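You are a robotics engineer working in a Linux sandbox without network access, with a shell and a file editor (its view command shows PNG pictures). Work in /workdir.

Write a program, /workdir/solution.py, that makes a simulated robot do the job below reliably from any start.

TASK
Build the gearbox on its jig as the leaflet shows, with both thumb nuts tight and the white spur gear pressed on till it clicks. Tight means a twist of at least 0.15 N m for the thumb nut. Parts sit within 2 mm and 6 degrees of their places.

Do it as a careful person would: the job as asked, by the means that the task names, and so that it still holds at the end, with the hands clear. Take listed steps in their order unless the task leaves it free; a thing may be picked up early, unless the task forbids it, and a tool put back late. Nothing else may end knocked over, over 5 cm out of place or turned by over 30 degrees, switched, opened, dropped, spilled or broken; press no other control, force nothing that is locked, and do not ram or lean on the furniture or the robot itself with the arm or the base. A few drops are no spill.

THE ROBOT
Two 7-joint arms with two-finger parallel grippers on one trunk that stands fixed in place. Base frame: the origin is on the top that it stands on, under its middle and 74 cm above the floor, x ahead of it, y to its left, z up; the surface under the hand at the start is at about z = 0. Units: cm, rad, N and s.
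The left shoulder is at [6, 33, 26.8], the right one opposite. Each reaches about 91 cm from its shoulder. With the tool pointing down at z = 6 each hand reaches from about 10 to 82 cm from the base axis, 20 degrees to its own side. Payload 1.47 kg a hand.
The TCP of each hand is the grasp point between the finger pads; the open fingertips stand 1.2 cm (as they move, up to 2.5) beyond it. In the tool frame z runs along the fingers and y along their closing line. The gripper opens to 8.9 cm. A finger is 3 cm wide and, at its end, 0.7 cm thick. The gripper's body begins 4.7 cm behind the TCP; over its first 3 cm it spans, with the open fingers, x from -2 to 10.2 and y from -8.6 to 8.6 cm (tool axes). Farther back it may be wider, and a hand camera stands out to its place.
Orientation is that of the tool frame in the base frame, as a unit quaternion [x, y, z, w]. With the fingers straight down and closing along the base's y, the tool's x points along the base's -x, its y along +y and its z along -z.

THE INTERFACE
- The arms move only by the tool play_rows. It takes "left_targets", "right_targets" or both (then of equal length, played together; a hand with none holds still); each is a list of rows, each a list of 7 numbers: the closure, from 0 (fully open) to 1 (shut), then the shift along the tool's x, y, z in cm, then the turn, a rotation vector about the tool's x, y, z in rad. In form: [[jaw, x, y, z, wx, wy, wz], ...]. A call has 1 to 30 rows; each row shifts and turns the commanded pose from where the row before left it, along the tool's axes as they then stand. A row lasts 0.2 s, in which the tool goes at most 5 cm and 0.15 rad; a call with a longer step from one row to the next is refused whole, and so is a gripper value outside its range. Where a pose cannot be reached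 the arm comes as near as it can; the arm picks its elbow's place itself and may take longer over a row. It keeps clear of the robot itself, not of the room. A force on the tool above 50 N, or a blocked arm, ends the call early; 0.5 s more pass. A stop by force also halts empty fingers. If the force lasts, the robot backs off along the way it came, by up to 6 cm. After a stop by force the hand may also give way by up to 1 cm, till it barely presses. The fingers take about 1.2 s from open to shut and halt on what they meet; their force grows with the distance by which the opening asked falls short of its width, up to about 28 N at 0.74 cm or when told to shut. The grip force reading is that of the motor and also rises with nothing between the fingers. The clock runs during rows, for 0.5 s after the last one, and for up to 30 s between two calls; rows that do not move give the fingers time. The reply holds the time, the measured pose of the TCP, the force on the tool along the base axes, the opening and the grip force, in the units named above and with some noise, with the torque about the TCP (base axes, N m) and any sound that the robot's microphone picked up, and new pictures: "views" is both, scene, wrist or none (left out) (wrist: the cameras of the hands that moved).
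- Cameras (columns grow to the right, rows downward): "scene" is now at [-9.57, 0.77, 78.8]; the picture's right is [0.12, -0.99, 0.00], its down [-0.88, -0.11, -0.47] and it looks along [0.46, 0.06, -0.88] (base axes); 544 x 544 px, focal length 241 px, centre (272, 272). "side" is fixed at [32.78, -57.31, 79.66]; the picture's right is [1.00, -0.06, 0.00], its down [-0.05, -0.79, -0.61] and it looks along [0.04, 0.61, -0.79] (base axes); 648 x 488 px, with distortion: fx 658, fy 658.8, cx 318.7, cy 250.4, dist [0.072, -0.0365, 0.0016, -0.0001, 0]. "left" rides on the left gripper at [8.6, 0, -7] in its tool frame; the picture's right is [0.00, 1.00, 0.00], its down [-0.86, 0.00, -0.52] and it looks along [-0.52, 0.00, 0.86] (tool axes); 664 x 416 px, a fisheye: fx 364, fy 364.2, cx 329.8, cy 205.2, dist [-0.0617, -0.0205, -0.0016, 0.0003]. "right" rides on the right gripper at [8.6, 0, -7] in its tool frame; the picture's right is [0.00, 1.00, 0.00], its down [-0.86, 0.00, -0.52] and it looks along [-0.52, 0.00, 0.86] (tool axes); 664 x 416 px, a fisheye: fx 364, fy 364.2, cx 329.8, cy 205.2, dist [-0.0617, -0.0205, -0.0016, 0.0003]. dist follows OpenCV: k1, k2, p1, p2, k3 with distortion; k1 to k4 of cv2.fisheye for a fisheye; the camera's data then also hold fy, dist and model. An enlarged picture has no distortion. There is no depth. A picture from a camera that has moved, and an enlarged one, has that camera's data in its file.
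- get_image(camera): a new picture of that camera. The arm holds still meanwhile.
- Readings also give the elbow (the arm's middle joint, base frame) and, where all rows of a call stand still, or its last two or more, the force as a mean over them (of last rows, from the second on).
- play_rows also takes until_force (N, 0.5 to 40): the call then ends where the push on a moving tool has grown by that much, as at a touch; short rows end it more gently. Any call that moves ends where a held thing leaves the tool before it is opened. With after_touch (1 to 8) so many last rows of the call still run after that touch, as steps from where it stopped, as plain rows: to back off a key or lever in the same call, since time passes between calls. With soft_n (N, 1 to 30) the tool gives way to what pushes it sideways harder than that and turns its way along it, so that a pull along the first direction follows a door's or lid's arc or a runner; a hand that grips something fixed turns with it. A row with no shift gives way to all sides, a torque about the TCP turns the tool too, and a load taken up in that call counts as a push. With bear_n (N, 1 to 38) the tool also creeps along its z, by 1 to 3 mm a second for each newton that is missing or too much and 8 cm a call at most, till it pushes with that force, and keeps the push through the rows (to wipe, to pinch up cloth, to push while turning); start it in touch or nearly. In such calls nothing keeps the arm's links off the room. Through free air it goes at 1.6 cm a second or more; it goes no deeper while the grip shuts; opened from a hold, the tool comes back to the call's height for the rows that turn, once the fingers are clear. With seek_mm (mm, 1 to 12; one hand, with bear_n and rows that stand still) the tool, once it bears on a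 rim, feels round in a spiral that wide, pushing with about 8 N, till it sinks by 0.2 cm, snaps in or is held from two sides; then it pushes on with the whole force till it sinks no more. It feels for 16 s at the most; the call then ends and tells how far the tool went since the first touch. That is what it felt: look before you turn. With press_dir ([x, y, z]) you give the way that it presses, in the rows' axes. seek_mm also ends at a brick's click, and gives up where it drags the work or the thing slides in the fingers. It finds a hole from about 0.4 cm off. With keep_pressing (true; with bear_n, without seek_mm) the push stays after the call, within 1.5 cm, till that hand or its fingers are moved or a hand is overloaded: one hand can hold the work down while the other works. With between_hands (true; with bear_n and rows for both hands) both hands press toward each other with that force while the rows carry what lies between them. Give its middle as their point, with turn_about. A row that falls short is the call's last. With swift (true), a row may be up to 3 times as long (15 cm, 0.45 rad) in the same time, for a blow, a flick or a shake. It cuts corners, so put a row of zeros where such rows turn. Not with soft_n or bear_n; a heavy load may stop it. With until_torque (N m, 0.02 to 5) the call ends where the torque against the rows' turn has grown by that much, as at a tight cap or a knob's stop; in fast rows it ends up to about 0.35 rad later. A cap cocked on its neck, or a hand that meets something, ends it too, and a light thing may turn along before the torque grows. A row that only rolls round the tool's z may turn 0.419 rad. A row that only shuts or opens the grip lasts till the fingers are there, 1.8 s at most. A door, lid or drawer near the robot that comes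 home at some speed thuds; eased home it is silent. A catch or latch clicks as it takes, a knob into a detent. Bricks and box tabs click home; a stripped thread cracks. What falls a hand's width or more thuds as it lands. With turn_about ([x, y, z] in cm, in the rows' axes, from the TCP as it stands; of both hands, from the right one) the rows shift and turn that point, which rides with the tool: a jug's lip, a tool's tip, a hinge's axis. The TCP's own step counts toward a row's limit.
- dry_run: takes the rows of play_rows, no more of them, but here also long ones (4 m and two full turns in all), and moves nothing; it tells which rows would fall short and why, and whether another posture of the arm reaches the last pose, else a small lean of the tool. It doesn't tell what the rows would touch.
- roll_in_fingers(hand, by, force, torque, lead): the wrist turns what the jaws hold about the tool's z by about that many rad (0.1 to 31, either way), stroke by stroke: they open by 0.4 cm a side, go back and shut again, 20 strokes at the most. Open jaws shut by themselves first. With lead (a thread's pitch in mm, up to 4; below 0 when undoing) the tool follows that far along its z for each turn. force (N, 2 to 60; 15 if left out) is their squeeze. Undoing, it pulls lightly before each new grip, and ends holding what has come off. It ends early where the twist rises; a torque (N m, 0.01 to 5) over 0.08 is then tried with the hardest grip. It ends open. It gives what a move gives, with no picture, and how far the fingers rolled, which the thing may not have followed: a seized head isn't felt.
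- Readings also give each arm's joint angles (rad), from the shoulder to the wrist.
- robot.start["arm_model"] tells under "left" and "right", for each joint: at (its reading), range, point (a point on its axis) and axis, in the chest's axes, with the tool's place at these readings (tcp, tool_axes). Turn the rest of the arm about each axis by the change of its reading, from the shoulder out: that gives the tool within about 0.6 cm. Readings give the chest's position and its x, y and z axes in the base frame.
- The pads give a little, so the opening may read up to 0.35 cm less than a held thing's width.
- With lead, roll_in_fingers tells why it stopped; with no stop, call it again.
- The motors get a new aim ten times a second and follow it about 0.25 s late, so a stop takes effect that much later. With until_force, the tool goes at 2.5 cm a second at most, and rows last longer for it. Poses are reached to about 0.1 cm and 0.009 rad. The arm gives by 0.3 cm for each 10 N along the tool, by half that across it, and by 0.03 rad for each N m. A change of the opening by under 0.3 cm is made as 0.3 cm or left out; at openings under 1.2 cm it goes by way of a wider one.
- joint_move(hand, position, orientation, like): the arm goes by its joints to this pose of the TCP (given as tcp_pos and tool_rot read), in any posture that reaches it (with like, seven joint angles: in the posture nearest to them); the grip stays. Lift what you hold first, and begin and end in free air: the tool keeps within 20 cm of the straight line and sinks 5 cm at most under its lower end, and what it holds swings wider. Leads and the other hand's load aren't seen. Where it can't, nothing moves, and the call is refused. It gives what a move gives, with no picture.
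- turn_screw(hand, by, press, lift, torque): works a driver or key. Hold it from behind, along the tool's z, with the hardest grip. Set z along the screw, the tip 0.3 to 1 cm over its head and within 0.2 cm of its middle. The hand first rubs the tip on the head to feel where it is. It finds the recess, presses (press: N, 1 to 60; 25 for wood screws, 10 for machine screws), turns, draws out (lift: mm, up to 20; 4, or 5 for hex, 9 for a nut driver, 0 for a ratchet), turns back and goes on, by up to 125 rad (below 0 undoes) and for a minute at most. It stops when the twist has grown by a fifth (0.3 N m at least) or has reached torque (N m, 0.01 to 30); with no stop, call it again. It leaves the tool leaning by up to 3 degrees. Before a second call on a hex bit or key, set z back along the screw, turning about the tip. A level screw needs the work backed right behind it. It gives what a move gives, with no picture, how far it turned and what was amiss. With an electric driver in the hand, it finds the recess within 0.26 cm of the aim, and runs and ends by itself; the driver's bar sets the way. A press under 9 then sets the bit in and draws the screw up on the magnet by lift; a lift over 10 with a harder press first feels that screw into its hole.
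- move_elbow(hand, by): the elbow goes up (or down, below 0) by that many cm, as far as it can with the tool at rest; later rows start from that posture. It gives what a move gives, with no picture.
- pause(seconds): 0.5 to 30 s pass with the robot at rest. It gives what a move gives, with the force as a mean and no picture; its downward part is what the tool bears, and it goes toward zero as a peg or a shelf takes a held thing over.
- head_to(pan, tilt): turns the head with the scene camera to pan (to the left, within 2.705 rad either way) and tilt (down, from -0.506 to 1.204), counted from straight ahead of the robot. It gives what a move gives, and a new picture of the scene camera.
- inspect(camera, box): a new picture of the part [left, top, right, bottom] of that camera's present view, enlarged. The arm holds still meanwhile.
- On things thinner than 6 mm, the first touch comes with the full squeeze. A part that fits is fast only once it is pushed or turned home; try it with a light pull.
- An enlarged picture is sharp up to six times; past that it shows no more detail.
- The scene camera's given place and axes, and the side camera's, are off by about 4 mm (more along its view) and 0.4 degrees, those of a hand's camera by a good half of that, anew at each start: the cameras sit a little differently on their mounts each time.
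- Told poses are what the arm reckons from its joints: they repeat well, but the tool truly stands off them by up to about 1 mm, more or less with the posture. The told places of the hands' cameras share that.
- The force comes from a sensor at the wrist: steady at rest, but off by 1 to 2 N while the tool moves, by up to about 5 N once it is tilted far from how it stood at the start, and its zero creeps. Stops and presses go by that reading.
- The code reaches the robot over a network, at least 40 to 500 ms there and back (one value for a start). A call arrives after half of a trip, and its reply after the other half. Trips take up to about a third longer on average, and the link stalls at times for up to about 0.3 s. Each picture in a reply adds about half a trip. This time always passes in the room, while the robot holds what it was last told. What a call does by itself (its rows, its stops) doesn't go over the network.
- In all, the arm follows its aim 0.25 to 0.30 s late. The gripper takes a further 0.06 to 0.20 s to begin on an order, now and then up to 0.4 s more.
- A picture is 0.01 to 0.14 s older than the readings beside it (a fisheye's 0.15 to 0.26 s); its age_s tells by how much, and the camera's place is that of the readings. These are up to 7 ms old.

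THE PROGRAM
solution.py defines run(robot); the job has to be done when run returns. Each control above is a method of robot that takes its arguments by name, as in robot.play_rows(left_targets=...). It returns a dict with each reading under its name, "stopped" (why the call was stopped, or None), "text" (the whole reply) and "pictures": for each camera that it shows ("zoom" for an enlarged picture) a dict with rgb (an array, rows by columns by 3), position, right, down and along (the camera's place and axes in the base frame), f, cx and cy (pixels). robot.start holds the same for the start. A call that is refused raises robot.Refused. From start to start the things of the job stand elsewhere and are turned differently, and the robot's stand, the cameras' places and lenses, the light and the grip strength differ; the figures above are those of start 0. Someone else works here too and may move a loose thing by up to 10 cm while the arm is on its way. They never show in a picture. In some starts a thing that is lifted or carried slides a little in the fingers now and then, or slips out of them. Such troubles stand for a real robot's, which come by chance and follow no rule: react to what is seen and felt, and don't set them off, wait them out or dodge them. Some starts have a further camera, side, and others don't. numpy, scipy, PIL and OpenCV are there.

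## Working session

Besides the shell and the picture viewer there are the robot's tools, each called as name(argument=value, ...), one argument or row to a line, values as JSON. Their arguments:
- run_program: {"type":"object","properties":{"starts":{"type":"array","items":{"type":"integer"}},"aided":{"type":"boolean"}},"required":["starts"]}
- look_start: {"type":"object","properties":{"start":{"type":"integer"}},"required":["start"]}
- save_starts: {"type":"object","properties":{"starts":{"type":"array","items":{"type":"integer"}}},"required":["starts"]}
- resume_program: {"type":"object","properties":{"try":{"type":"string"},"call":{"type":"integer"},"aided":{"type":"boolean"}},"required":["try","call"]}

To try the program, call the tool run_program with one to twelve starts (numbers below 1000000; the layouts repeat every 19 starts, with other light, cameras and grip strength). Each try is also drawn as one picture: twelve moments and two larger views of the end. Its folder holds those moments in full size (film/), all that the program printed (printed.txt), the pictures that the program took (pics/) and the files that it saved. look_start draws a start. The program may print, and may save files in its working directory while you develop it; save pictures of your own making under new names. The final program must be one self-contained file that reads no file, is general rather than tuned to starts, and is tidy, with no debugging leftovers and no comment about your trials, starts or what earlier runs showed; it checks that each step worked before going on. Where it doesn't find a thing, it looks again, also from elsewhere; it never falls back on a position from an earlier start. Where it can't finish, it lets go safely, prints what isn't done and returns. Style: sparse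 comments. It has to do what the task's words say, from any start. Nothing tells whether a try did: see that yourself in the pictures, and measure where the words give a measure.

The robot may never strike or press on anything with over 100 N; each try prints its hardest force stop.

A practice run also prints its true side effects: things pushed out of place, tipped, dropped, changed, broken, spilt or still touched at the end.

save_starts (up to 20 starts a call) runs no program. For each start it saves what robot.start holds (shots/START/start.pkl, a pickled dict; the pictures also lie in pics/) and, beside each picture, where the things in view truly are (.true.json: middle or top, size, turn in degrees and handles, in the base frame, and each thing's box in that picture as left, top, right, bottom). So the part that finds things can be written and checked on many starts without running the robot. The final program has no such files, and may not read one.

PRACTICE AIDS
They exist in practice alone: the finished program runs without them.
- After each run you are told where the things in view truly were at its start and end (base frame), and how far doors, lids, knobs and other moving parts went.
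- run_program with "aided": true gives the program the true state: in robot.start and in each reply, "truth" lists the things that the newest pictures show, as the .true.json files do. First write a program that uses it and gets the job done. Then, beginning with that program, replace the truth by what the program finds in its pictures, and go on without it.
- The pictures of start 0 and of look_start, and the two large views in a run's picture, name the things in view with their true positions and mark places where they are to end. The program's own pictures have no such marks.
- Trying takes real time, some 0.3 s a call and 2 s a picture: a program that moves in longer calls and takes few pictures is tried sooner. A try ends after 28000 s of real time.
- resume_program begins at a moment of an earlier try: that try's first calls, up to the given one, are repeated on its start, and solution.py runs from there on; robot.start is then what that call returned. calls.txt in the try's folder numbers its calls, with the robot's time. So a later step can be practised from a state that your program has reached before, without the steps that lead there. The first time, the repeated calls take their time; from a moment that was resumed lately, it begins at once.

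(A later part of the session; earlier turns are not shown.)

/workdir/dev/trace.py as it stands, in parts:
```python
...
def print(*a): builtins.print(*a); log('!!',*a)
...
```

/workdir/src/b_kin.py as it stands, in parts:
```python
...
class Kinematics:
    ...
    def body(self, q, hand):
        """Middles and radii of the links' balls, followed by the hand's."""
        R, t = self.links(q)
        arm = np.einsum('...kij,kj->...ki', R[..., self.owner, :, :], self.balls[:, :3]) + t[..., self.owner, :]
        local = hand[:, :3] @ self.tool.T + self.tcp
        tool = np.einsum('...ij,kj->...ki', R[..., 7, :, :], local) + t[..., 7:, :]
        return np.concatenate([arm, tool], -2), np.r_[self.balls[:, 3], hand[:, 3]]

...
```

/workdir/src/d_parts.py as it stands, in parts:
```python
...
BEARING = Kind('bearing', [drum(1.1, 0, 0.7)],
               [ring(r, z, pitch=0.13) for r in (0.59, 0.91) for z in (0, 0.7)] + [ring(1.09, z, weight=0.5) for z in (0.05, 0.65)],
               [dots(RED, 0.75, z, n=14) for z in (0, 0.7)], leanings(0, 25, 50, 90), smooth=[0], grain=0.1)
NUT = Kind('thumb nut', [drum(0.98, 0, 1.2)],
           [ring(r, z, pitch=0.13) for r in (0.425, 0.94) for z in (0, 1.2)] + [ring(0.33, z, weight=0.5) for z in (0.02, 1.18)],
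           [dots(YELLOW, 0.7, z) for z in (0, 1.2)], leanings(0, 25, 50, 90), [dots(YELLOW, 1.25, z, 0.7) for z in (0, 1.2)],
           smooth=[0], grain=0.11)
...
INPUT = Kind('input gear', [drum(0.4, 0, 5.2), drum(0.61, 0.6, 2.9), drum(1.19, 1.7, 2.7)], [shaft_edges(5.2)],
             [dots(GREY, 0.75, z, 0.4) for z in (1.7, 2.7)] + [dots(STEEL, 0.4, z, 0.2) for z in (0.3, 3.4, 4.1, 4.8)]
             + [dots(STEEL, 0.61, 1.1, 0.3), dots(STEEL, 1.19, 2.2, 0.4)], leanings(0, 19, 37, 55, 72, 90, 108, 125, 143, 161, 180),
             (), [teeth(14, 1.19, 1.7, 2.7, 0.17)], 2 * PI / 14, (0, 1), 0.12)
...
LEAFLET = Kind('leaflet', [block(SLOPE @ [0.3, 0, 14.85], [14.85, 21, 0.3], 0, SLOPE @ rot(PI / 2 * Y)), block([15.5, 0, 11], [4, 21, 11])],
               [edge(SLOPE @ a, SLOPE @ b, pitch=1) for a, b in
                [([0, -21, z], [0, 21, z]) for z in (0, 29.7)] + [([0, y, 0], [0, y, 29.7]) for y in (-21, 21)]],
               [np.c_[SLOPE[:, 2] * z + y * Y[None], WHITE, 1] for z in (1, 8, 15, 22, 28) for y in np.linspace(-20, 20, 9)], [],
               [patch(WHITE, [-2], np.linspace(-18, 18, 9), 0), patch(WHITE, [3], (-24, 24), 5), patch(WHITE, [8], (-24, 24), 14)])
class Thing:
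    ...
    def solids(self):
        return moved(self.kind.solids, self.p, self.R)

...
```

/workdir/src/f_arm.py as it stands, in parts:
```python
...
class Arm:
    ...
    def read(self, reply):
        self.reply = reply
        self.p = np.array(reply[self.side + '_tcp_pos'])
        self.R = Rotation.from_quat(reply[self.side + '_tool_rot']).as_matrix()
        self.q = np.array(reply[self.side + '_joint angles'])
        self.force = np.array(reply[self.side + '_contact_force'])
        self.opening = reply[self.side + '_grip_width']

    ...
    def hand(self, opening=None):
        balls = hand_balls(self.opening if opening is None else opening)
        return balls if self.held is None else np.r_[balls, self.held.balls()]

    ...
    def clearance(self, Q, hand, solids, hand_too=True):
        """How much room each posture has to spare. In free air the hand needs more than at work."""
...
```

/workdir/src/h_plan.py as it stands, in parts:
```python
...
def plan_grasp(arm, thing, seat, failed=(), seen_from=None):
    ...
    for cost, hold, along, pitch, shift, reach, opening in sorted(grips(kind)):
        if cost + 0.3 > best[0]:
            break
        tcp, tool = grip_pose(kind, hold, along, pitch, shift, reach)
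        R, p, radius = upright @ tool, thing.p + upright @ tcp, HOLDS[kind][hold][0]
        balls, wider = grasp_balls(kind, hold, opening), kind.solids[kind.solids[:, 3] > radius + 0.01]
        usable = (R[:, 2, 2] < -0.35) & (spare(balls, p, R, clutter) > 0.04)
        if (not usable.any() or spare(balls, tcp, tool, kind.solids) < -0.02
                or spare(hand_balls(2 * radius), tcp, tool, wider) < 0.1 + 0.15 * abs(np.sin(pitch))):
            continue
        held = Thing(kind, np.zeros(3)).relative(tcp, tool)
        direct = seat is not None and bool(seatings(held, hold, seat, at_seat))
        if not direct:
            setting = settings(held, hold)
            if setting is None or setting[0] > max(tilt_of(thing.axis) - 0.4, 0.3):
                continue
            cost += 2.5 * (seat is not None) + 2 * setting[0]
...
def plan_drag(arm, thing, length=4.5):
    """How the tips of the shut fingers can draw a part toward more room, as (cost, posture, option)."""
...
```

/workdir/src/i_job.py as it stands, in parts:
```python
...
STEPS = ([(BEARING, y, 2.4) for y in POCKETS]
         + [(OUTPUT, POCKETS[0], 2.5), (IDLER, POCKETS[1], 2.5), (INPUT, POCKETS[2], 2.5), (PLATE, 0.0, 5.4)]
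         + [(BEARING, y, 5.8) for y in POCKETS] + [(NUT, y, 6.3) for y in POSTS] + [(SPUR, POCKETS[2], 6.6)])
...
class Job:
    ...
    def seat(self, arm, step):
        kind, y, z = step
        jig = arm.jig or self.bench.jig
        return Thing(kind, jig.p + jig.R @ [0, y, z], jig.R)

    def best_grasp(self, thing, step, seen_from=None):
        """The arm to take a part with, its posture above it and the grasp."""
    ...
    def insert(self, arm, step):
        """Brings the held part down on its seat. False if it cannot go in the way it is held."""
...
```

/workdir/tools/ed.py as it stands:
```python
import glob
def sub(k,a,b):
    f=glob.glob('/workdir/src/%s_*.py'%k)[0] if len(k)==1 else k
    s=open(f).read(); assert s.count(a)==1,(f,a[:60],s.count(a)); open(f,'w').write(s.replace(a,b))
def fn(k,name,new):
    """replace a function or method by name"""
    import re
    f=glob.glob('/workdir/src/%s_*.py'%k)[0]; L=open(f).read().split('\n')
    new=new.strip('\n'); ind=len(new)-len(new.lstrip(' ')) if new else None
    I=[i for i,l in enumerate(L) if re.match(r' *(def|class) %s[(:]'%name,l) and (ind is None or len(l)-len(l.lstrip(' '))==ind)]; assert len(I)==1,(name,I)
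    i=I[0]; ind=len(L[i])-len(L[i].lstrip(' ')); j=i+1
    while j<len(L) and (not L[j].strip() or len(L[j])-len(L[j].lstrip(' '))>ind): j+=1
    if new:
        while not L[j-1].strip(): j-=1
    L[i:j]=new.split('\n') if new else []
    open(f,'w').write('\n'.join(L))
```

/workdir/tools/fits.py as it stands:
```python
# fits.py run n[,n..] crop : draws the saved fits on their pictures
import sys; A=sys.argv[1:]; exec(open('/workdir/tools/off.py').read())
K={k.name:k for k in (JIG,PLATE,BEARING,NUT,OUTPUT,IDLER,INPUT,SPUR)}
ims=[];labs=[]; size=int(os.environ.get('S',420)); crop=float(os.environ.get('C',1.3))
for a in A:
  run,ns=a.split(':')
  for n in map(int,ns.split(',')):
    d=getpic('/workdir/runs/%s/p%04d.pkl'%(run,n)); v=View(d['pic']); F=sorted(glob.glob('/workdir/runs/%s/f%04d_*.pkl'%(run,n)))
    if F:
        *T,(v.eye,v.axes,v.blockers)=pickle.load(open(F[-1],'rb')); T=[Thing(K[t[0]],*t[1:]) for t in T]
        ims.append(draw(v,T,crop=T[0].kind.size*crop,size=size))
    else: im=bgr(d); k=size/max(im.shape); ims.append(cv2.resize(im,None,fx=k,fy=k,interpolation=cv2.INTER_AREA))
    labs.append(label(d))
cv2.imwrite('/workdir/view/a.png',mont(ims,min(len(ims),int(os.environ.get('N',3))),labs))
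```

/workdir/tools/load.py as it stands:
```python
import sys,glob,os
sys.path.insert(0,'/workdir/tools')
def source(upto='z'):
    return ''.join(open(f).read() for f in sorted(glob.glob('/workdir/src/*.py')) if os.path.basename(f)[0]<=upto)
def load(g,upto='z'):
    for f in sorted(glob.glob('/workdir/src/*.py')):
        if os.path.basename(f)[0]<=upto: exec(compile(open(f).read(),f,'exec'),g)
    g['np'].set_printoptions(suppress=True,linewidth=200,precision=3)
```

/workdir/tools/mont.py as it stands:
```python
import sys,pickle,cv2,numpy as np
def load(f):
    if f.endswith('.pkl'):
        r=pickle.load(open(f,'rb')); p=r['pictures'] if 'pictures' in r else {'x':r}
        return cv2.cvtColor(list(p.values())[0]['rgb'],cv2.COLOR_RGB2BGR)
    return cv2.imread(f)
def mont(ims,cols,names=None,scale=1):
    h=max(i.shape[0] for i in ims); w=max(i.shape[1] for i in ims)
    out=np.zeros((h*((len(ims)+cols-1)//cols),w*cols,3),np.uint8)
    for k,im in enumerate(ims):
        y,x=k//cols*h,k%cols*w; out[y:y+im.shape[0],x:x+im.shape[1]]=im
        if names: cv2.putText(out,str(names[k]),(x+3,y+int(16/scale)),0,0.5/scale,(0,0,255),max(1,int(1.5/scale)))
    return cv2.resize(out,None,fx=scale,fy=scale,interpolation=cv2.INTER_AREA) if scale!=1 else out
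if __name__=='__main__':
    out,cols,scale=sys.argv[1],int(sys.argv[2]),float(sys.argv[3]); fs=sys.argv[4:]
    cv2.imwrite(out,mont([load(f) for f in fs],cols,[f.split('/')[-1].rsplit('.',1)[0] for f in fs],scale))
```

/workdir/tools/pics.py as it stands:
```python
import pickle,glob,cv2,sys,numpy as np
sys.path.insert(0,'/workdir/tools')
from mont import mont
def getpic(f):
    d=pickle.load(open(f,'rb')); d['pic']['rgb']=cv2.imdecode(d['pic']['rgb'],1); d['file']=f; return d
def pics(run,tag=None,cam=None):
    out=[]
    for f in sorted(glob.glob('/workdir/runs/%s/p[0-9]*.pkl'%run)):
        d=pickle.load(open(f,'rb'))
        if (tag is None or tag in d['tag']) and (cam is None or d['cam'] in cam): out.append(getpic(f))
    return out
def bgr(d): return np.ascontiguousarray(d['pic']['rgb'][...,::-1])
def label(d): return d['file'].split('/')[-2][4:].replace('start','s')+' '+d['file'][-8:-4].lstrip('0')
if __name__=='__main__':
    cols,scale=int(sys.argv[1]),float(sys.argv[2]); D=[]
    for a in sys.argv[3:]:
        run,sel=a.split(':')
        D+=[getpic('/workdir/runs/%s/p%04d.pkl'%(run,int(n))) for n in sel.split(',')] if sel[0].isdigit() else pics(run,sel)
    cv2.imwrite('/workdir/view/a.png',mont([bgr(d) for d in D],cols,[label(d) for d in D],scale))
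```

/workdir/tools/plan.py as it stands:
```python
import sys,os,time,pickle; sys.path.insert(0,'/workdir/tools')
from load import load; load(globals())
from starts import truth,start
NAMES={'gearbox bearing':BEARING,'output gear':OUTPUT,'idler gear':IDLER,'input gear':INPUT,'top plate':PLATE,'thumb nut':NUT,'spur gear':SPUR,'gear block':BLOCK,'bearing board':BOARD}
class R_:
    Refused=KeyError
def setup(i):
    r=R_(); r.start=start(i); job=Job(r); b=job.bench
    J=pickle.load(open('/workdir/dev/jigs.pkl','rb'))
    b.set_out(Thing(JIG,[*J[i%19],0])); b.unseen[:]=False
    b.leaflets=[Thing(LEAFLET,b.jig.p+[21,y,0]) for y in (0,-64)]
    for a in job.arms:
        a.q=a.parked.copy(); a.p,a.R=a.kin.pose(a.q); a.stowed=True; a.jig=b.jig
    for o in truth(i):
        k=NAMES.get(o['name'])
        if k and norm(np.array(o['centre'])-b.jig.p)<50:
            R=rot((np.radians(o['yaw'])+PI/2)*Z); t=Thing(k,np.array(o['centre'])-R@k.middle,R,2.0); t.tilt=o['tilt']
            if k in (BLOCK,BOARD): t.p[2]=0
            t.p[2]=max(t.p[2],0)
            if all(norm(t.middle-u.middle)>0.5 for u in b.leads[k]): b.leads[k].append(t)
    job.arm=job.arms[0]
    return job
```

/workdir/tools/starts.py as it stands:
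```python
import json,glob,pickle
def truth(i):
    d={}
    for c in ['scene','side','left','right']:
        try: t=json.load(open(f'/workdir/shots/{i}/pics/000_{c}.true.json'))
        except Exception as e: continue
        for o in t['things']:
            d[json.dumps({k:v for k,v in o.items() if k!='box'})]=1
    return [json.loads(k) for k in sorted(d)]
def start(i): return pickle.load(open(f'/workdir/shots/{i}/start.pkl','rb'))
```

run_program(
  starts=[7,14,16,3],
  aided=true,
)

```text
start 7: the program ran to its end; ended at 1038 s after 356 calls; force stops 0; side effects: none; picture: runs/029_start7/film.png
truly, at the start (base frame, cm): gearbox bearing middle [28.0, 29.1, 1.7], turned -96.0 degrees; gearbox bearing middle [32.8, 28.6, 1.7], turned -96.0 degrees; gearbox bearing middle [37.5, 28.1, 1.7], turned -96.0 degrees; gearbox bearing middle [27.5, 24.3, 1.7], turned -96.0 degrees; gearbox bearing middle [32.3, 23.8, 1.7], turned -96.0 degrees; gearbox bearing middle [37.1, 23.4, 1.7], turned -96.0 degrees; output gear middle [45.9, -22.1, 2.1], turned -179.0 degrees; idler gear middle [17.2, -6.0, 2.1], turned -21.0 degrees; input gear middle [7.2, -6.9, 2.6], turned -75.0 degrees; top plate middle [43.5, 7.0, 0.5], turned -85.0 degrees; thumb nut middle [21.3, 9.9, 0.6], turned -119.0 degrees; thumb nut middle [17.9, -20.0, 0.6], turned -156.0 degrees; spur gear middle [22.7, 3.7, 0.8], turned 34.0 degrees; gear block middle [31.3, -14.0, 0.6], turned -90.0 degrees; gearbox leaflet middle [60.6, 3.5, 13.3], turned -88.0 degrees; bearing board middle [32.5, 26.2, 0.8], turned -96.0 degrees
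truly, at the end (base frame, cm): gearbox bearing middle [29.6, 6.0, 6.2], turned -67.0 degrees; gearbox bearing middle [29.5, 2.4, 6.2], turned -112.0 degrees; gearbox bearing middle [29.5, 9.6, 6.2], turned -128.0 degrees; gearbox bearing middle [29.5, 6.0, 2.8], turned -113.0 degrees; gearbox bearing middle [29.5, 2.4, 2.8], turned -126.0 degrees; gearbox bearing middle [29.5, 9.6, 2.8], turned -127.0 degrees; output gear middle [29.5, 2.4, 4.6], turned 169.0 degrees; idler gear middle [29.5, 6.0, 4.6], turned 0.0 degrees; input gear middle [29.5, 9.6, 5.1], turned -51.0 degrees; top plate middle [29.6, 6.0, 5.9], turned -90.0 degrees; thumb nut middle [29.5, -1.6, 6.9], turned -160.0 degrees; thumb nut middle [29.5, 13.6, 6.9], turned -151.0 degrees; spur gear middle [29.5, 9.6, 7.4], turned 58.0 degrees
top plate: the grasp of the top plate failed

start 14: the program ran to its end; ended at 3240 s after 960 calls; force stops 0; side effects: none; picture: runs/029_start14/film.png
truly, at the start (base frame, cm): gearbox bearing middle [14.4, 20.1, 1.7], turned -98.0 degrees; gearbox bearing middle [19.1, 19.4, 1.7], turned -98.0 degrees; gearbox bearing middle [23.9, 18.7, 1.7], turned -98.0 degrees; gearbox bearing middle [13.7, 15.4, 1.7], turned -98.0 degrees; gearbox bearing middle [18.4, 14.7, 1.7], turned -98.0 degrees; gearbox bearing middle [23.2, 14.0, 1.7], turned -98.0 degrees; output gear middle [34.6, -2.6, 2.1], turned 175.0 degrees; idler gear middle [21.8, 3.3, 2.1], turned 75.0 degrees; input gear middle [9.2, -10.8, 2.6], turned -98.0 degrees; top plate middle [40.5, -4.0, 0.5], turned -87.0 degrees; thumb nut middle [33.2, 28.2, 0.6], turned -78.0 degrees; thumb nut middle [45.1, 8.9, 0.6], turned 59.0 degrees; spur gear middle [19.1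, -33.0, 0.8], turned -112.0 degrees; gearbox leaflet middle [60.0, -10.8, 13.3], turned -93.0 degrees; gear block middle [31.3, -24.0, 0.6], turned -90.0 degrees; sand board middle [29.0, -41.1, 1.7], turned 0.0 degrees
truly, at the end (base frame, cm): gearbox bearing middle [14.4, 20.1, 1.7], turned -98.0 degrees; gearbox bearing middle [19.1, 19.4, 1.7], turned -98.0 degrees; gearbox bearing middle [29.5, -0.4, 2.8], turned -97.0 degrees; gearbox bearing middle [13.7, 15.4, 1.7], turned -98.0 degrees; gearbox bearing middle [29.5, -4.0, 2.8], turned -127.0 degrees; gearbox bearing middle [29.5, -7.6, 2.8], turned -96.0 degrees; output gear middle [29.5, -7.5, 4.6], turned 174.0 degrees; idler gear middle [29.5, -3.9, 4.6], turned 66.0 degrees; input gear middle [24.8, 0.9, 1.2], turned 103.0 degrees; top plate middle [40.5, -4.0, 0.5], turned -87.0 degrees; thumb nut middle [33.2, 28.2, 0.6], turned -78.0 degrees; thumb nut middle [45.1, 8.9, 0.6], turned 59.0 degrees; spur gear middle [17.8, -15.6, 0.8], turned -124.0 degrees
input gear: the input gear slipped out
input gear: the input gear is not where it was
input gear: no free way for the left arm
input gear: the input gear is not where it was
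input gear: no free way for the left arm
input gear: no free way for the left arm
input gear: the left arm was stopped: stopped (left hand): the arm was blocked (upper arm on something outside); the commanded pose is now the measured one
input gear: no free way for the left arm
input gear: no free way for the left arm
input gear: no free way for the left arm
input gear: no free way for the left arm
input gear: no free way for the right arm
Stopped: gave up on the input gear. Not done: input gear, top plate, upper output bearing, upper idler bearing, upper input bearing, right thumb nut, left thumb nut, spur gear.

start 16: the program ran to its end; ended at 1038 s after 313 calls; force stops 0; side effects: none; picture: runs/029_start16/film.png
truly, at the start (base frame, cm): gearbox bearing middle [4.3, 13.8, 1.7], turned -54.0 degrees; gearbox bearing middle [8.1, 16.6, 1.7], turned -54.0 degrees; gearbox bearing middle [12.0, 19.4, 1.7], turned -54.0 degrees; gearbox bearing middle [7.1, 9.9, 1.7], turned -54.0 degrees; gearbox bearing middle [11.0, 12.7, 1.7], turned -54.0 degrees; gearbox bearing middle [14.8, 15.5, 1.7], turned -54.0 degrees; output gear middle [6.3, -21.1, 2.1], turned 101.0 degrees; idler gear middle [29.7, -18.9, 2.1], turned -98.0 degrees; input gear middle [7.5, 4.1, 2.6], turned 70.0 degrees; top plate middle [31.4, 2.7, 0.5], turned -90.0 degrees; thumb nut middle [32.5, 24.7, 0.6], turned 35.0 degrees; thumb nut middle [35.7, -9.0, 0.6], turned -3.0 degrees; spur gear middle [29.9, -27.9, 0.8], turned 144.0 degrees; gearbox leaflet middle [50.1, -1.6, 13.3], turned -88.0 degrees; light bar middle [35.5, -40.0, 1.1], turned 0.0 degrees; clamp nut middle [30.0, -43.0, 0.6], turned -90.0 degrees
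truly, at the end (base frame, cm): gearbox bearing middle [19.5, 1.0, 6.2], turned -26.0 degrees; gearbox bearing middle [19.5, -2.6, 6.2], turned -68.0 degrees; gearbox bearing middle [12.0, 19.4, 1.7], turned -54.0 degrees; gearbox bearing middle [19.5, 1.0, 2.8], turned -144.0 degrees; gearbox bearing middle [19.5, -2.6, 2.8], turned -83.0 degrees; gearbox bearing middle [19.5, 4.6, 2.8], turned 7.0 degrees; output gear middle [19.5, -2.6, 4.6], turned 60.0 degrees; idler gear middle [19.5, 1.0, 4.6], turned -90.0 degrees; input gear middle [19.5, 4.6, 5.1], turned 62.0 degrees; top plate middle [19.5, 1.0, 5.9], turned -90.0 degrees; thumb nut middle [32.5, 24.7, 0.6], turned 35.0 degrees; thumb nut middle [35.7, -9.0, 0.6], turned -3.0 degrees; spur gear middle [29.9, -27.9, 0.8], turned 144.0 degrees
lower idler bearing: the bearing slipped out
top plate: the top plate slipped out
upper output bearing: the bearing had to be set down
upper input bearing: no free way for the left arm
upper input bearing: no free way for the left arm
upper input bearing: no free way for the left arm
upper input bearing: no free way for the left arm
upper input bearing: no free way for the left arm
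upper input bearing: no free way for the left arm
upper input bearing: no free way for the left arm
upper input bearing: no free way for the left arm
upper input bearing: no free way for the left arm
upper input bearing: no free way for the left arm
upper input bearing: no free way for the left arm
upper input bearing: no free way for the left arm
Stopped: gave up on the upper input bearing. Not done: upper input bearing, right thumb nut, left thumb nut, spur gear.

start 3: the program ran to its end; ended at 1718 s after 713 calls; force stops 0; side effects: none; picture: runs/029_start3/film.png
truly, at the start (base frame, cm): gearbox bearing middle [14.7, 22.4, 1.7], turned -72.0 degrees; gearbox bearing middle [19.3, 23.9, 1.7], turned -72.0 degrees; gearbox bearing middle [23.8, 25.3, 1.7], turned -72.0 degrees; gearbox bearing middle [16.2, 17.9, 1.7], turned -72.0 degrees; gearbox bearing middle [20.7, 19.3, 1.7], turned -72.0 degrees; gearbox bearing middle [25.3, 20.8, 1.7], turned -72.0 degrees; output gear middle [13.6, -5.3, 2.1], turned -23.0 degrees; idler gear middle [24.6, -3.3, 2.1], turned -161.0 degrees; input gear middle [16.1, 4.5, 3.4], turned 6.0 degrees; top plate middle [33.3, -0.1, 0.5], turned -103.0 degrees; thumb nut middle [30.9, 30.0, 0.6], turned 0.0 degrees; thumb nut middle [32.6, 12.4, 0.6], turned -8.0 degrees; spur gear middle [12.0, -16.5, 2.0], turned 85.0 degrees; gearbox leaflet middle [51.7, -0.3, 13.3], turned -87.0 degrees; bearing board middle [20.0, 21.6, 0.8], turned -72.0 degrees; gear block middle [15.8, -19.2, 0.6], turned -106.0 degrees
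truly, at the end (base frame, cm): gearbox bearing middle [19.5, 4.6, 2.8], turned -26.0 degrees; gearbox bearing middle [19.5, 1.0, 6.2], turned -64.0 degrees; gearbox bearing middle [19.5, 4.6, 6.2], turned -95.0 degrees; gearbox bearing middle [19.5, -2.6, 2.8], turned -43.0 degrees; gearbox bearing middle [19.5, 1.0, 2.8], turned -103.0 degrees; gearbox bearing middle [19.5, -2.6, 6.2], turned -7.0 degrees; output gear middle [19.5, -2.6, 4.6], turned -18.0 degrees; idler gear middle [19.5, 1.0, 4.6], turned -167.0 degrees; input gear middle [19.5, 4.6, 5.1], turned -3.0 degrees; top plate middle [19.5, 0.9, 5.9], turned -91.0 degrees; thumb nut middle [19.5, -6.6, 6.9], turned -15.0 degrees; thumb nut middle [19.5, 8.6, 6.9], turned -24.0 degrees; spur gear middle [17.0, -20.7, 2.0], turned 87.0 degrees
lower input bearing: the bearing slipped out
upper idler bearing: the bearing slipped out
right thumb nut: the thumb nut is not in its place
spur gear: the left camera does not make out the jig
spur gear: the spur gear is no longer there
spur gear: the left camera does not make out the jig
spur gear: the left camera does not make out the jig
spur gear: the left camera does not make out the jig
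spur gear: the left camera does not make out the jig
spur gear: the left camera does not make out the jig
spur gear: the left camera does not make out the jig
spur gear: the left camera does not make out the jig
spur gear: the left camera does not make out the jig
spur gear: the left camera does not make out the jig
spur gear: the left camera does not make out the jig
Stopped: gave up on the spur gear. Not done: spur gear.
```

```bash
cd /workdir; n=$(grep -n 'MOUNT upper input' runs/029_start16/log.txt | head -1 | cut -d: -f1); Q=1 W=160 tools/lg 029_start16 $n $((n+30)); n=$(grep -n 'input gear slipped' runs/029_start14/log.txt | head -1 | cut -d: -f1); W=220 tools/lg 029_start14 $((n-5)) $((n+75)) | grep -v '^ \[.* jm '; grep -n '!!' runs/029_start14/log.txt | cut -c1-60
```

```text
> MOUNT upper input bearing
> take beari[12.09 19.3 1.64] t5 s1.30
 plan_grasp: right 4.52 hold 0 open 3.6 direct 0 pitch 0.20 tilt 0.17
 plan_grasp: left 2.24 hold 0 open 3.6 direct 1 pitch 0.20 tilt 0.28
!! upper input bearing: no free way for the left arm
> recover
 [298] t689 l [19.52 1.05 15.49] f [0.5 -0.3 -0.9] w 1.29 
> MOUNT upper input bearing
> take beari[12.09 19.3 1.64] t5 s1.30
 plan_grasp: right 4.52 hold 0 open 3.6 direct 0 pitch 0.20 tilt 0.17
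 plan_grasp: left 2.25 hold 0 open 3.6 direct 1 pitch 0.20 tilt 0.28
!! upper input bearing: no free way for the left arm
> recover
 [299] t720 l [19.52 1.05 15.49] f [0.3 -0.1 -0.7] w 1.29 
> MOUNT upper input bearing
> take beari[12.09 19.3 1.64] t5 s1.30
 plan_grasp: right 4.52 hold 0 open 3.6 direct 0 pitch 0.20 tilt 0.17
 plan_grasp: left 2.25 hold 0 open 3.6 direct 1 pitch 0.20 tilt 0.28
!! upper input bearing: no free way for the left arm
> recover
 [300] t751 l [19.52 1.05 15.49] f [0.1 0. -0.8] w 1.29 
> MOUNT upper input bearing
> take beari[12.09 19.3 1.64] t5 s1.30
 plan_grasp: right 4.52 hold 0 open 3.6 direct 0 pitch 0.20 tilt 0.17
 plan_grasp: left 2.25 hold 0 open 3.6 direct 1 pitch 0.20 tilt 0.28
!! upper input bearing: no free way for the left arm
> recover
 [301] t782 l [19.52 1.05 15.49] f [0. -0.2 -0.7] w 1.29 
> MOUNT upper input bearing
> take beari[12.09 19.3 1.64] t5 s1.30
 plan_grasp: right 4.52 hold 0 open 3.6 direct 0 pitch 0.20 tilt 0.17
> insert input gear
 pic158 check_hold: in tool [0.87 -0.01 5.72] axis [-0.2 0. -0.98] s0.58 TRUE d[0.07 0. 0.03] t0
 [160] t351 pause r [23.75 -1.39 15.82] f [0.2 0. -0.1] w 0.0 {seconds: 0.6}
!! input gear: the input gear slipped out
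> recover
 [161] t352 r [23.75 -1.38 15.82] f [0.1 -0.1 0.] w 0.0 
> glance [23.43 -1.48 0.]
 pic163 absorb: gear [31,-24,0.6:1.46 42,-43,0.6:1.11] beari[19,17,0.6:1.46 29,-24,0.6:1.07] top p[41,-4,0.4:1.48] idler[] outpu[] spur [24,13,2.1:0.74 22,-42,2.5:0.65] beari[19,19,1.6:1.31 14,15,1.6:1.31 14,20,1.6:1.28] thumb[
> survey
 pic168 pic169 pic170 pic171 pic172 pic173 pic174 pic175 pic176 pic177 absorb: gear [31,-24,0.6:1.46 42,-43,0.6:1.12] beari[19,17,0.6:1.46 32,-22,0.6:1.07] top p[41,-4,0.5:1.48] idler[] outpu[] spur [19,-33,1.2:0.89 35,-42,2.5:0.69] beari[19,19,1.6:1.31 14,15,1.6:1.31 14,20,1.7:1.29] thumb
 survey: err [-0.15 -0.45 0.]
> make_good
> in_place input gear
 pic180 assembly: d [0.02 0.01 -0.] yaw 0.0010
 height_on_seat: inf input[29.49 -0.49 5.55] t8 s0.13 TRUE d[4.69 -1.39 4.35] t90
 pic182 locate: input[26.53 1.64 -0.77] t60 s0.48 TRUE d[1.73 0.74 -1.97] t90
 make_good: False
> MOUNT input gear
> survey
 pic187 pic188 pic189 pic190 pic191 pic192 pic193 pic194 pic195 pic196 absorb: gear [31,-24,0.6:1.46 42,-43,0.6:1.12] beari[19,17,0.6:1.46 32,-22,0.6:1.08] top p[41,-4,0.4:1.48] idler[] outpu[] spur [19,-33,1.2:0.89 36,-42,2.4:0.68] beari[14,15,1.6:1.31 19,19,1.6:1.31 14,20,1.7:1.29] thumb
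 survey: err [-0.15 -0.45 0.]
 pic199 locate: input[20.38 15.34 3.89] t29 s0.32 TRUE d[-4.42 14.44 2.69] t90
 pic201 locate: input[25.06 14.08 2.19] t103 s0.38 TRUE d[0.26 13.18 0.99] t90
 pic208 locate: input[2.86 -31.55 2.33] t100 s0.29 TRUE d[-21.94 -32.45 1.13] t90
> glance [13.71 -37.61 0.6]
 pic213 absorb: gear [31,-24,0.6:1.46 42,-43,0.6:1.12] beari[19,17,0.6:1.46 32,-22,0.6:1.08] top p[41,-4,0.4:1.48] idler[] outpu[] spur [19,-33,0.8:1.19 36,-42,2.4:0.68] beari[14,15,1.6:1.31 19,19,1.6:1.31 14,20,1.7:1.29] thumb
> glance [5.71 2.39 0.6]
268:!! input gear: the input gear slipped out
537:!! input gear: the input gear is not where it was
560:!! input gear: no free way for the left arm
600:!! input gear: the input gear is not where it was
654:!! input gear: no free way for the left arm
658:!! input gear: no free way for the left arm
663:!! input gear: the left arm was stopped: stopped (left h
725:!! input gear: no free way for the left arm
729:!! input gear: no free way for the left arm
1061:!! input gear: no free way for the left arm
1093:!! input gear: no free way for the left arm
1380:!! input gear: no free way for the right arm
1383:!! Stopped: gave up on the input gear. Not done: input 
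```

```bash
cd /workdir && grep -n "absorb" runs/029_start14/log.txt | sed -E 's/(absorb:).*(input\[.*)/\1 \2/' | head -24 | tr '\n' ';' | cut -c1-2000; echo; grep -n "locate: input" runs/029_start14/log.txt | awk -F'TRUE' '{split($2,a,/[][]/); split(a[2],b," "); if (b[1]*b[1]+b[2]*b[2]<16) print}' | cut -c1-130; W=200 Q=1 tools/lg 029_start14 640 665; python3 tools/pics.py 3 0.9 029_start14:163,182,172
```

```text
33: absorb: input[9,-11,2.6:0.76 1,-31,2.6:0.61] unseen 187 (47.5s);274: absorb: input[1,-31,2.6:0.61 2,30,2.6:0.59] unseen 184 (17.4s);290: absorb: input[1,-31,2.6:0.61 23,18,3.6:0.60] unseen 187 (25.2s);319: absorb: input[22,14,3.6:0.61 1,-31,2.6:0.61] unseen 187 (29.6s);342: absorb: input[23,18,3.6:0.61 25,-44,1.2:0.58] unseen 114 (15.3s);347: absorb: input[23,18,3.6:0.61 25,-44,1.2:0.58] unseen 99 (7.1s);387: absorb: input[23,18,3.6:0.59 2,-30,2.6:0.58] unseen 187 (44.5s);393: absorb: input[23,18,3.6:0.59 2,-30,2.6:0.58] unseen 1021 (24.9s);400: absorb: input[35,-19,3.6:0.60 23,18,3.6:0.59] unseen 862 (25.8s);404: absorb: input[35,-19,3.6:0.60 2,-30,2.6:0.58] unseen 721 (21.8s);422: absorb: input[35,-19,3.6:0.60 2,-30,2.6:0.58] unseen 536 (17.6s);431: absorb: input[35,-19,3.6:0.60 2,-30,2.6:0.58] unseen 430 (17.6s);440: absorb: input[35,-19,3.6:0.60 2,-30,2.6:0.58] unseen 355 (17.3s);447: absorb: input[25,18,1.8:0.60 35,-19,3.6:0.60] unseen 289 (21.7s);452: absorb: input[25,18,1.8:0.60 27,-26,3.7:0.60] unseen 218 (22.7s);465: absorb: input[25,18,1.8:0.60 27,-26,3.7:0.60] unseen 189 (13.5s);469: absorb: input[25,18,1.8:0.60 27,-26,3.7:0.60] unseen 173 (15.1s);478: absorb: input[25,18,1.8:0.60 27,-26,3.7:0.60] unseen 111 (18.5s);487: absorb: input[47,-38,2.6:0.60 25,18,1.8:0.60] unseen 68 (20.7s);498: absorb: input[47,-38,2.6:0.60 25,18,1.8:0.60] unseen 50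 (16.9s);502: absorb: input[47,-38,2.6:0.60 25,18,1.8:0.60] unseen 41 (21.6s);509: absorb: input[47,-38,2.6:0.60 25,18,1.8:0.60] unseen 23 (16.3s);521: absorb: input[-16,26,2.6:0.63 47,-38,2.6:0.60] unseen 8 (18.2s);525: absorb: input[-18,10,2.6:0.69 -16,26,2.6:0.63] unseen 7 (9.6s);

251: locate: input[  9.19 -10.88   2.54] t1 s0.74 TRUE d[-0.01 -0.08 -0.06] t0 (3.3s)
301: locate: input[26.53  1.64 -0.77] t60 s0.48 TRUE d[ 1.73  0.74 -1.97] t90 (2.0s)
576: locate: input[25.27  0.55  1.35] t57 s0.31 TRUE d[ 0.47 -0.35  0.15] t90 (3.7s)
682: locate: input[26.94 -0.23  3.37] t81 s0.32 TRUE d[ 2.14 -1.13  2.17] t90 (1.8s)
746: locate: input[25.    0.99  0.88] t66 s0.36 TRUE d[ 0.2   0.09 -0.32] t90 (2.0s)
1073: locate: input[26.4   0.66  2.68] t58 s0.27 TRUE d[ 1.6  -0.24  1.48] t90 (2.5s)
1105: locate: input[26.    0.75  2.18] t59 s0.30 TRUE d[ 1.2  -0.15  0.98] t90 (2.2s)
 [416] t1315 jm l [-27.64 29.27 45.19] [2.21 -0.76 0.14 2.28 0.96 1.58 1.47]
 [417] t1318 jm l [-19.29 13.72 22.52] [1.92 -0.34 0.35 2.35 0.36 1.39 1.64]
 [418] t1320 jm l [-24.48 16.73 19.83] [1.83 -0.53 0.75 2.49 0.4 1.1 1.79]
 [419] t1321 jm l [-24.48 16.73 11.83] [1.81 -0.36 0.85 2.63 0.38 0.79 1.84]
 pic420 locate: input[-27.16 19.92 1.65] t65 s0.32 TRUE d[-51.96 19.02 0.45] t90
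 [421] t1326 jm l [-26. 16.1 11.83] [1.96 -0.24 0.7 2.58 0.22 0.76 0.65]
 pic422 locate: input[-25.26 16.55 1.03] t99 s0.32 TRUE d[-50.06 15.65 -0.17] t90
 [423] t1330 jm l [-21.26 20.33 12.17] [2.19 -0.48 0.57 2.76 0.29 0.83 0.41]
 [424] t1332 jm l [-17.22 24.62 11.8] [2.43 -0.71 0.41 2.94 0.34 0.89 0.18]
 pic425 locate: input[-18.54 25.36 1.92] t33 s0.26 TRUE d[-43.34 24.46 0.72] t90
> glance [13.71 -37.61 0.6]
!! input gear: no free way for the left arm
> recover
 [426] t1351 l [-17.19 24.58 11.81] f [0.1 0.8 -0.1] w 8.88 
> make_good
!! input gear: no free way for the left arm
> recover
 [427] t1365 l [-17.2 24.58 11.81] f [0.2 0.5 -0.1] w 8.88 
> make_good
 [428] t1372 jm l [-17.22 24.57 37.85] [2.38 -0.8 0.25 2.29 0.19 1.62 0.2]
!! input gear: the left arm was stopped (left hand): the arm was blocked (upper arm on something outside); the commanded pose is now the measured one
> recover
 [429] t1372 l [-18.06 24.61 36.02] f [0.3 0.7 0.1] w 8.88 hardest press of base, trunk or arm so far: 57 N stops so far: 1
```

View /workdir/view/a.png

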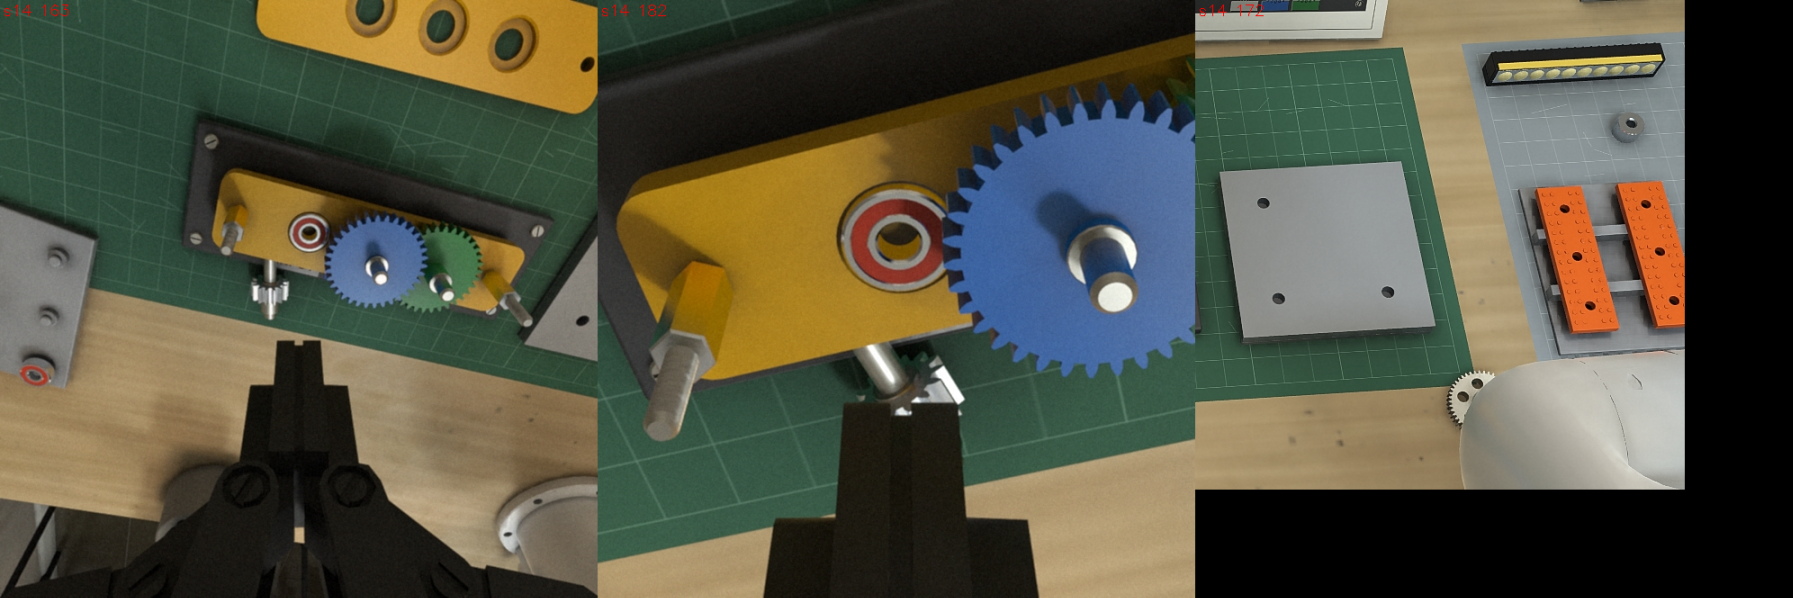

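```bash
cd /workdir && cat > /tmp/e.py <<'E'
import sys; sys.path.insert(0,'/workdir/tools')
from ed import *
sub('h',"tcp, tool, wider) < 0.1 + 0.15 * abs(np.sin(pitch))):","tcp, tool, wider) < 0.1):")
E
python3 /tmp/e.py; cat > /tmp/p.py <<'E'
exec(open('/workdir/tools/plan.py').read())
job=setup(14); a=job.arms[0]; b=job.bench
for q in ([2.43,-0.71,0.41,2.94,0.34,0.89,0.18],[2.38,-0.8,0.25,2.29,0.19,1.62,0.2]):
    C,r=a.kin.body(np.array(q),a.hand()); k=(C[:,1]+r).argmax(); print(C[k],r[k],a.kin.owner[k],a.clearance(np.array([q]),a.hand(),b.solids()))
job=setup(1); b=job.bench; b.built=[job.seat(job.arm,s) for s in STEPS[:5]]; t=b.leads[INPUT][0]; print(job.best_grasp(t,STEPS[5])[2] is not None, [l.p for l in b.leaflets], LEAFLET.solids[:,:6])
job=setup(17); b=job.bench; b.built=[job.seat(job.arm,s) for s in STEPS[:11]]; b.leads[BEARING]=[]; t=min(b.leads[NUT],key=lambda t:t.p[0]); print(job.best_grasp(t,STEPS[11])[2] is not None,[plan_drag(a,t)[0] for a in job.arms])
E
python3 /tmp/p.py; sed -n '425,431p' runs/029_start14/calls.txt; python3 tools/pics.py 2 1.3 029_start14:168,425; cp view/a.png view/b.png;  S=400 C=1.5 python3 tools/fits.py 029_start14:$(sed -n '575p;745p;1072p' runs/029_start14/log.txt | sed -E 's/ *\[([0-9]+)\].*/\1/' | paste -sd,)
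```

```text
[16.158 45.139 52.028] 5.8 3 [1.261]
[17.489 46.43  50.773] 5.8 3 [-0.03]
False [array([45.5, 31. ,  0. ]), array([ 45.5, -33. ,   0. ])] [[ 7.124  0.    13.033 14.85  21.     0.3  ]
 [15.5    0.    11.     4.    21.    11.   ]]
False [np.float64(2.043513410748207), np.float64(2.43644827605863)]
425 1331.7 s inspect
426 1351.4 s play_rows
427 1365.0 s play_rows
428 1371.5 s joint_move
429 1372.5 s play_rows
430 1377.7 s joint_move
431 1378.8 s joint_move
```

View /workdir/view/b.png

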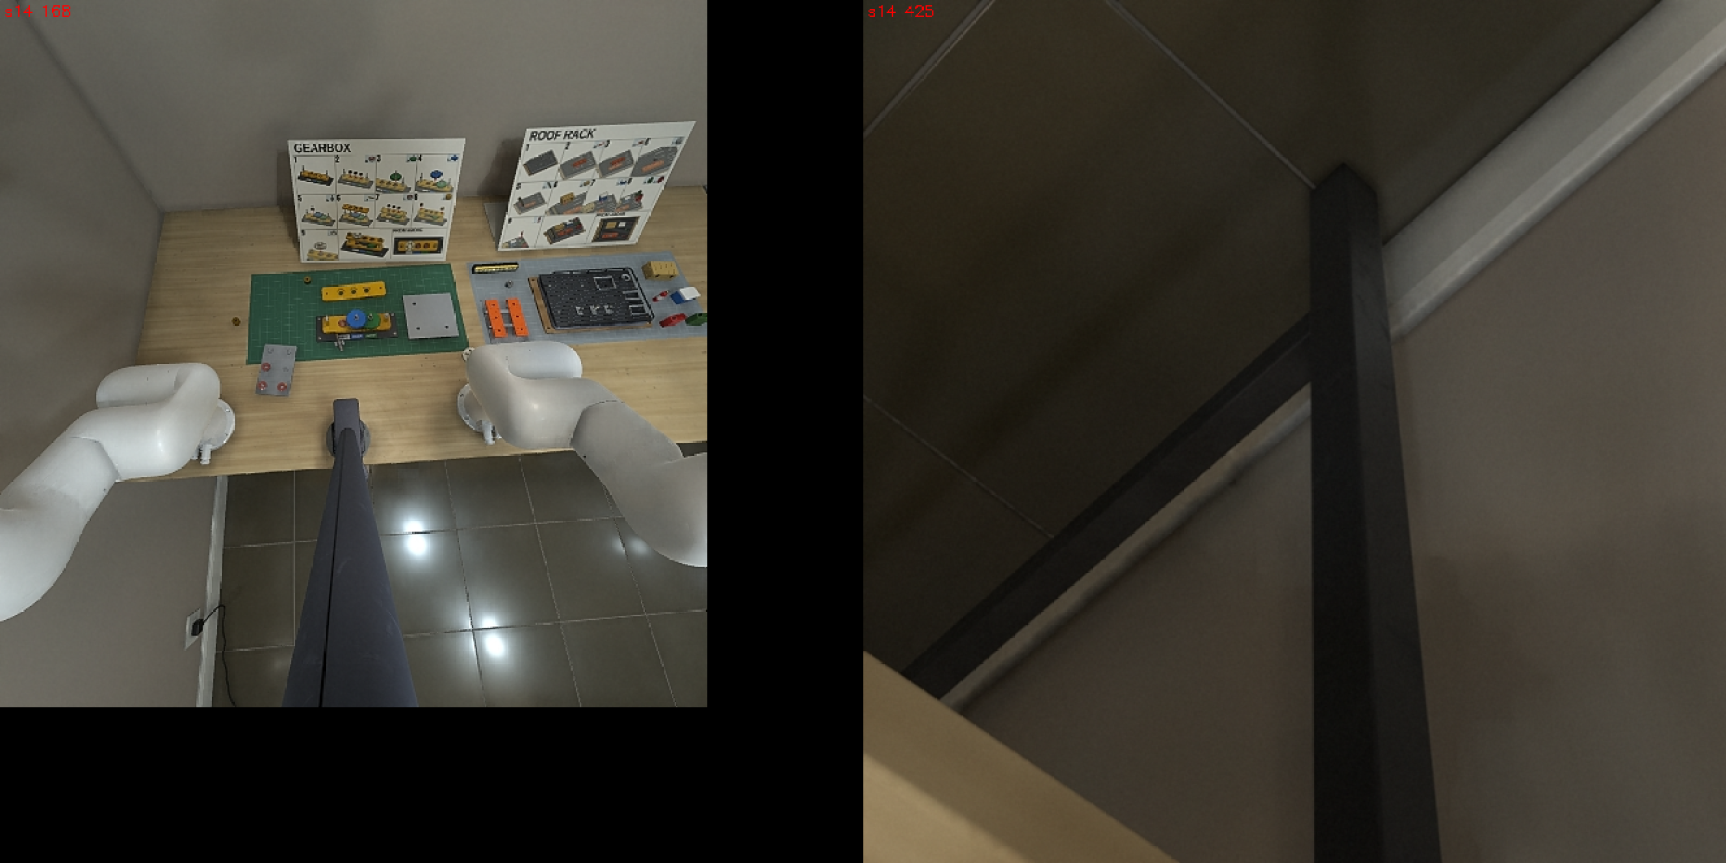

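View /workdir/view/a.png

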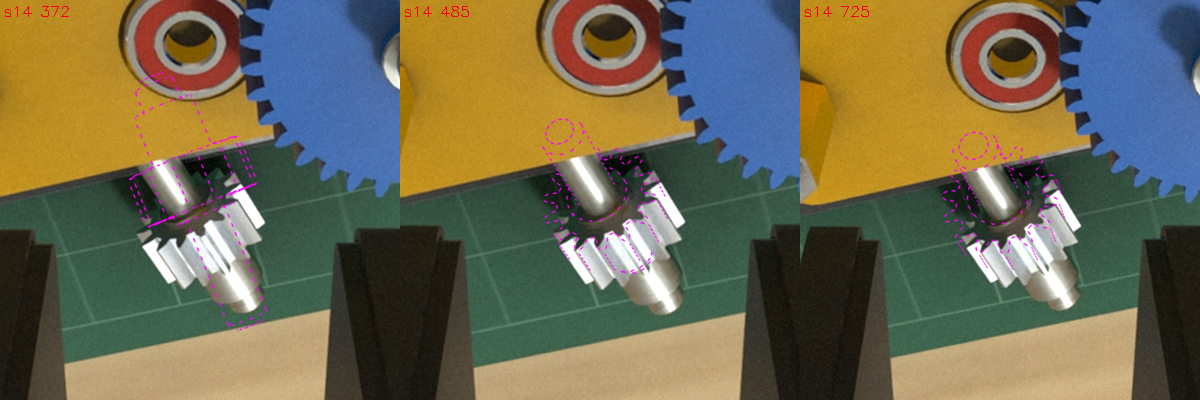

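```bash
cd /workdir && cat tools/pics.py | head -30; cat dev/dbg.py | grep -n "pickle" ; sed -n '/^INPUT = /,/^SPUR/p' src/d_parts.py; sed -n '/def features/,/def balls/p' src/d_parts.py; ls dev tools
```

```text
import pickle,glob,cv2,sys,numpy as np
sys.path.insert(0,'/workdir/tools')
from mont import mont
def getpic(f):
    d=pickle.load(open(f,'rb')); d['pic']['rgb']=cv2.imdecode(d['pic']['rgb'],1); d['file']=f; return d
def pics(run,tag=None,cam=None):
    out=[]
    for f in sorted(glob.glob('/workdir/runs/%s/p[0-9]*.pkl'%run)):
        d=pickle.load(open(f,'rb'))
        if (tag is None or tag in d['tag']) and (cam is None or d['cam'] in cam): out.append(getpic(f))
    return out
def bgr(d): return np.ascontiguousarray(d['pic']['rgb'][...,::-1])
def label(d): return d['file'].split('/')[-2][4:].replace('start','s')+' '+d['file'][-8:-4].lstrip('0')
if __name__=='__main__':
    cols,scale=int(sys.argv[1]),float(sys.argv[2]); D=[]
    for a in sys.argv[3:]:
        run,sel=a.split(':')
        D+=[getpic('/workdir/runs/%s/p%04d.pkl'%(run,int(n))) for n in sel.split(',')] if sel[0].isdigit() else pics(run,sel)
    cv2.imwrite('/workdir/view/a.png',mont([bgr(d) for d in D],cols,[label(d) for d in D],scale))
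3:import builtins, pickle, time, traceback
22:                pickle.dump(dict(pic=pic,cam=k['camera'],last={a:b for a,b in s.last.items() if a not in('pictures','arm_model')},truth=r.get('truth'),tag=s.tag),open('p%04d.pkl'%s.n,'wb'))
INPUT = Kind('input gear', [drum(0.4, 0, 5.2), drum(0.61, 0.6, 2.9), drum(1.19, 1.7, 2.7)], [shaft_edges(5.2)],
             [dots(GREY, 0.75, z, 0.4) for z in (1.7, 2.7)] + [dots(STEEL, 0.4, z, 0.2) for z in (0.3, 3.4, 4.1, 4.8)]
             + [dots(STEEL, 0.61, 1.1, 0.3), dots(STEEL, 1.19, 2.2, 0.4)], leanings(0, 19, 37, 55, 72, 90, 108, 125, 143, 161, 180),
             (), [teeth(14, 1.19, 1.7, 2.7, 0.17)], 2 * PI / 14, (0, 1), 0.12)
SPUR = Kind('spur gear', [drum(0.85, 0, 1.6), drum(2.36, 0, 0.6)],
    def features(self, view, cover=None):
        """The edges that a camera sees, which of them spin with the thing, and its paint; in its own axes."""
        kind, eye = self.kind, (view.eye - self.p) @ self.R
        edges = np.vstack([kind.pattern, kind.edges, kind.sides(eye)])
        halo = kind.halo[~hidden(kind.halo[:, :3], 2 * kind.halo[:, :3] - eye, kind.solids, -0.15)]
        paint = np.r_[kind.paint, halo]
        if kind is INPUT:  # Bare steel looks grey only where it mirrors the ceiling.
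            paint = paint[distance(paint[:, :3] + 0.1 * self.R[2], kind.solids) > 0.07]
        points = np.r_[edges[:, :3], paint[:, :3]]
        seen = ~hidden(points, eye, kind.solids)
        if cover is not None:
            seen &= view.sees(points @ self.R.T + self.p, cover)
        spins = np.arange(len(edges)) < len(kind.pattern)
        edges[spins & (edges[:, 5] == 0), 6] *= np.clip((unit(eye - kind.middle)[2] / 0.75) ** 2, 0.1, 1)
        return edges[seen[:len(edges)]], spins[seen[:len(edges)]], paint[seen[len(edges):]]

    def balls(self):
dev:
dbg.py
dims.py
e1.py
e10.py
e11.py
e2.py
e3.py
e4.py
e5.py
e6.py
e7.py
e8.py
e9.py
jigs.pkl
lib0.py
mounts.pkl
t_col.py
t_dim.py
t_jig.py
t_kin.py
t_loc.py
t_mem.py
t_part.py
t_plan.py
t_survey.py
trace.py
vis0.py

tools:
bins.py
build.sh
ed.py
far.py
fits.py
geo.py
holds.py
lg
load.py
m.py
mont.py
off.py
pics.py
plan.py
scores.py
selfc.py
selfc2.py
starts.py
top.py
track.py
```

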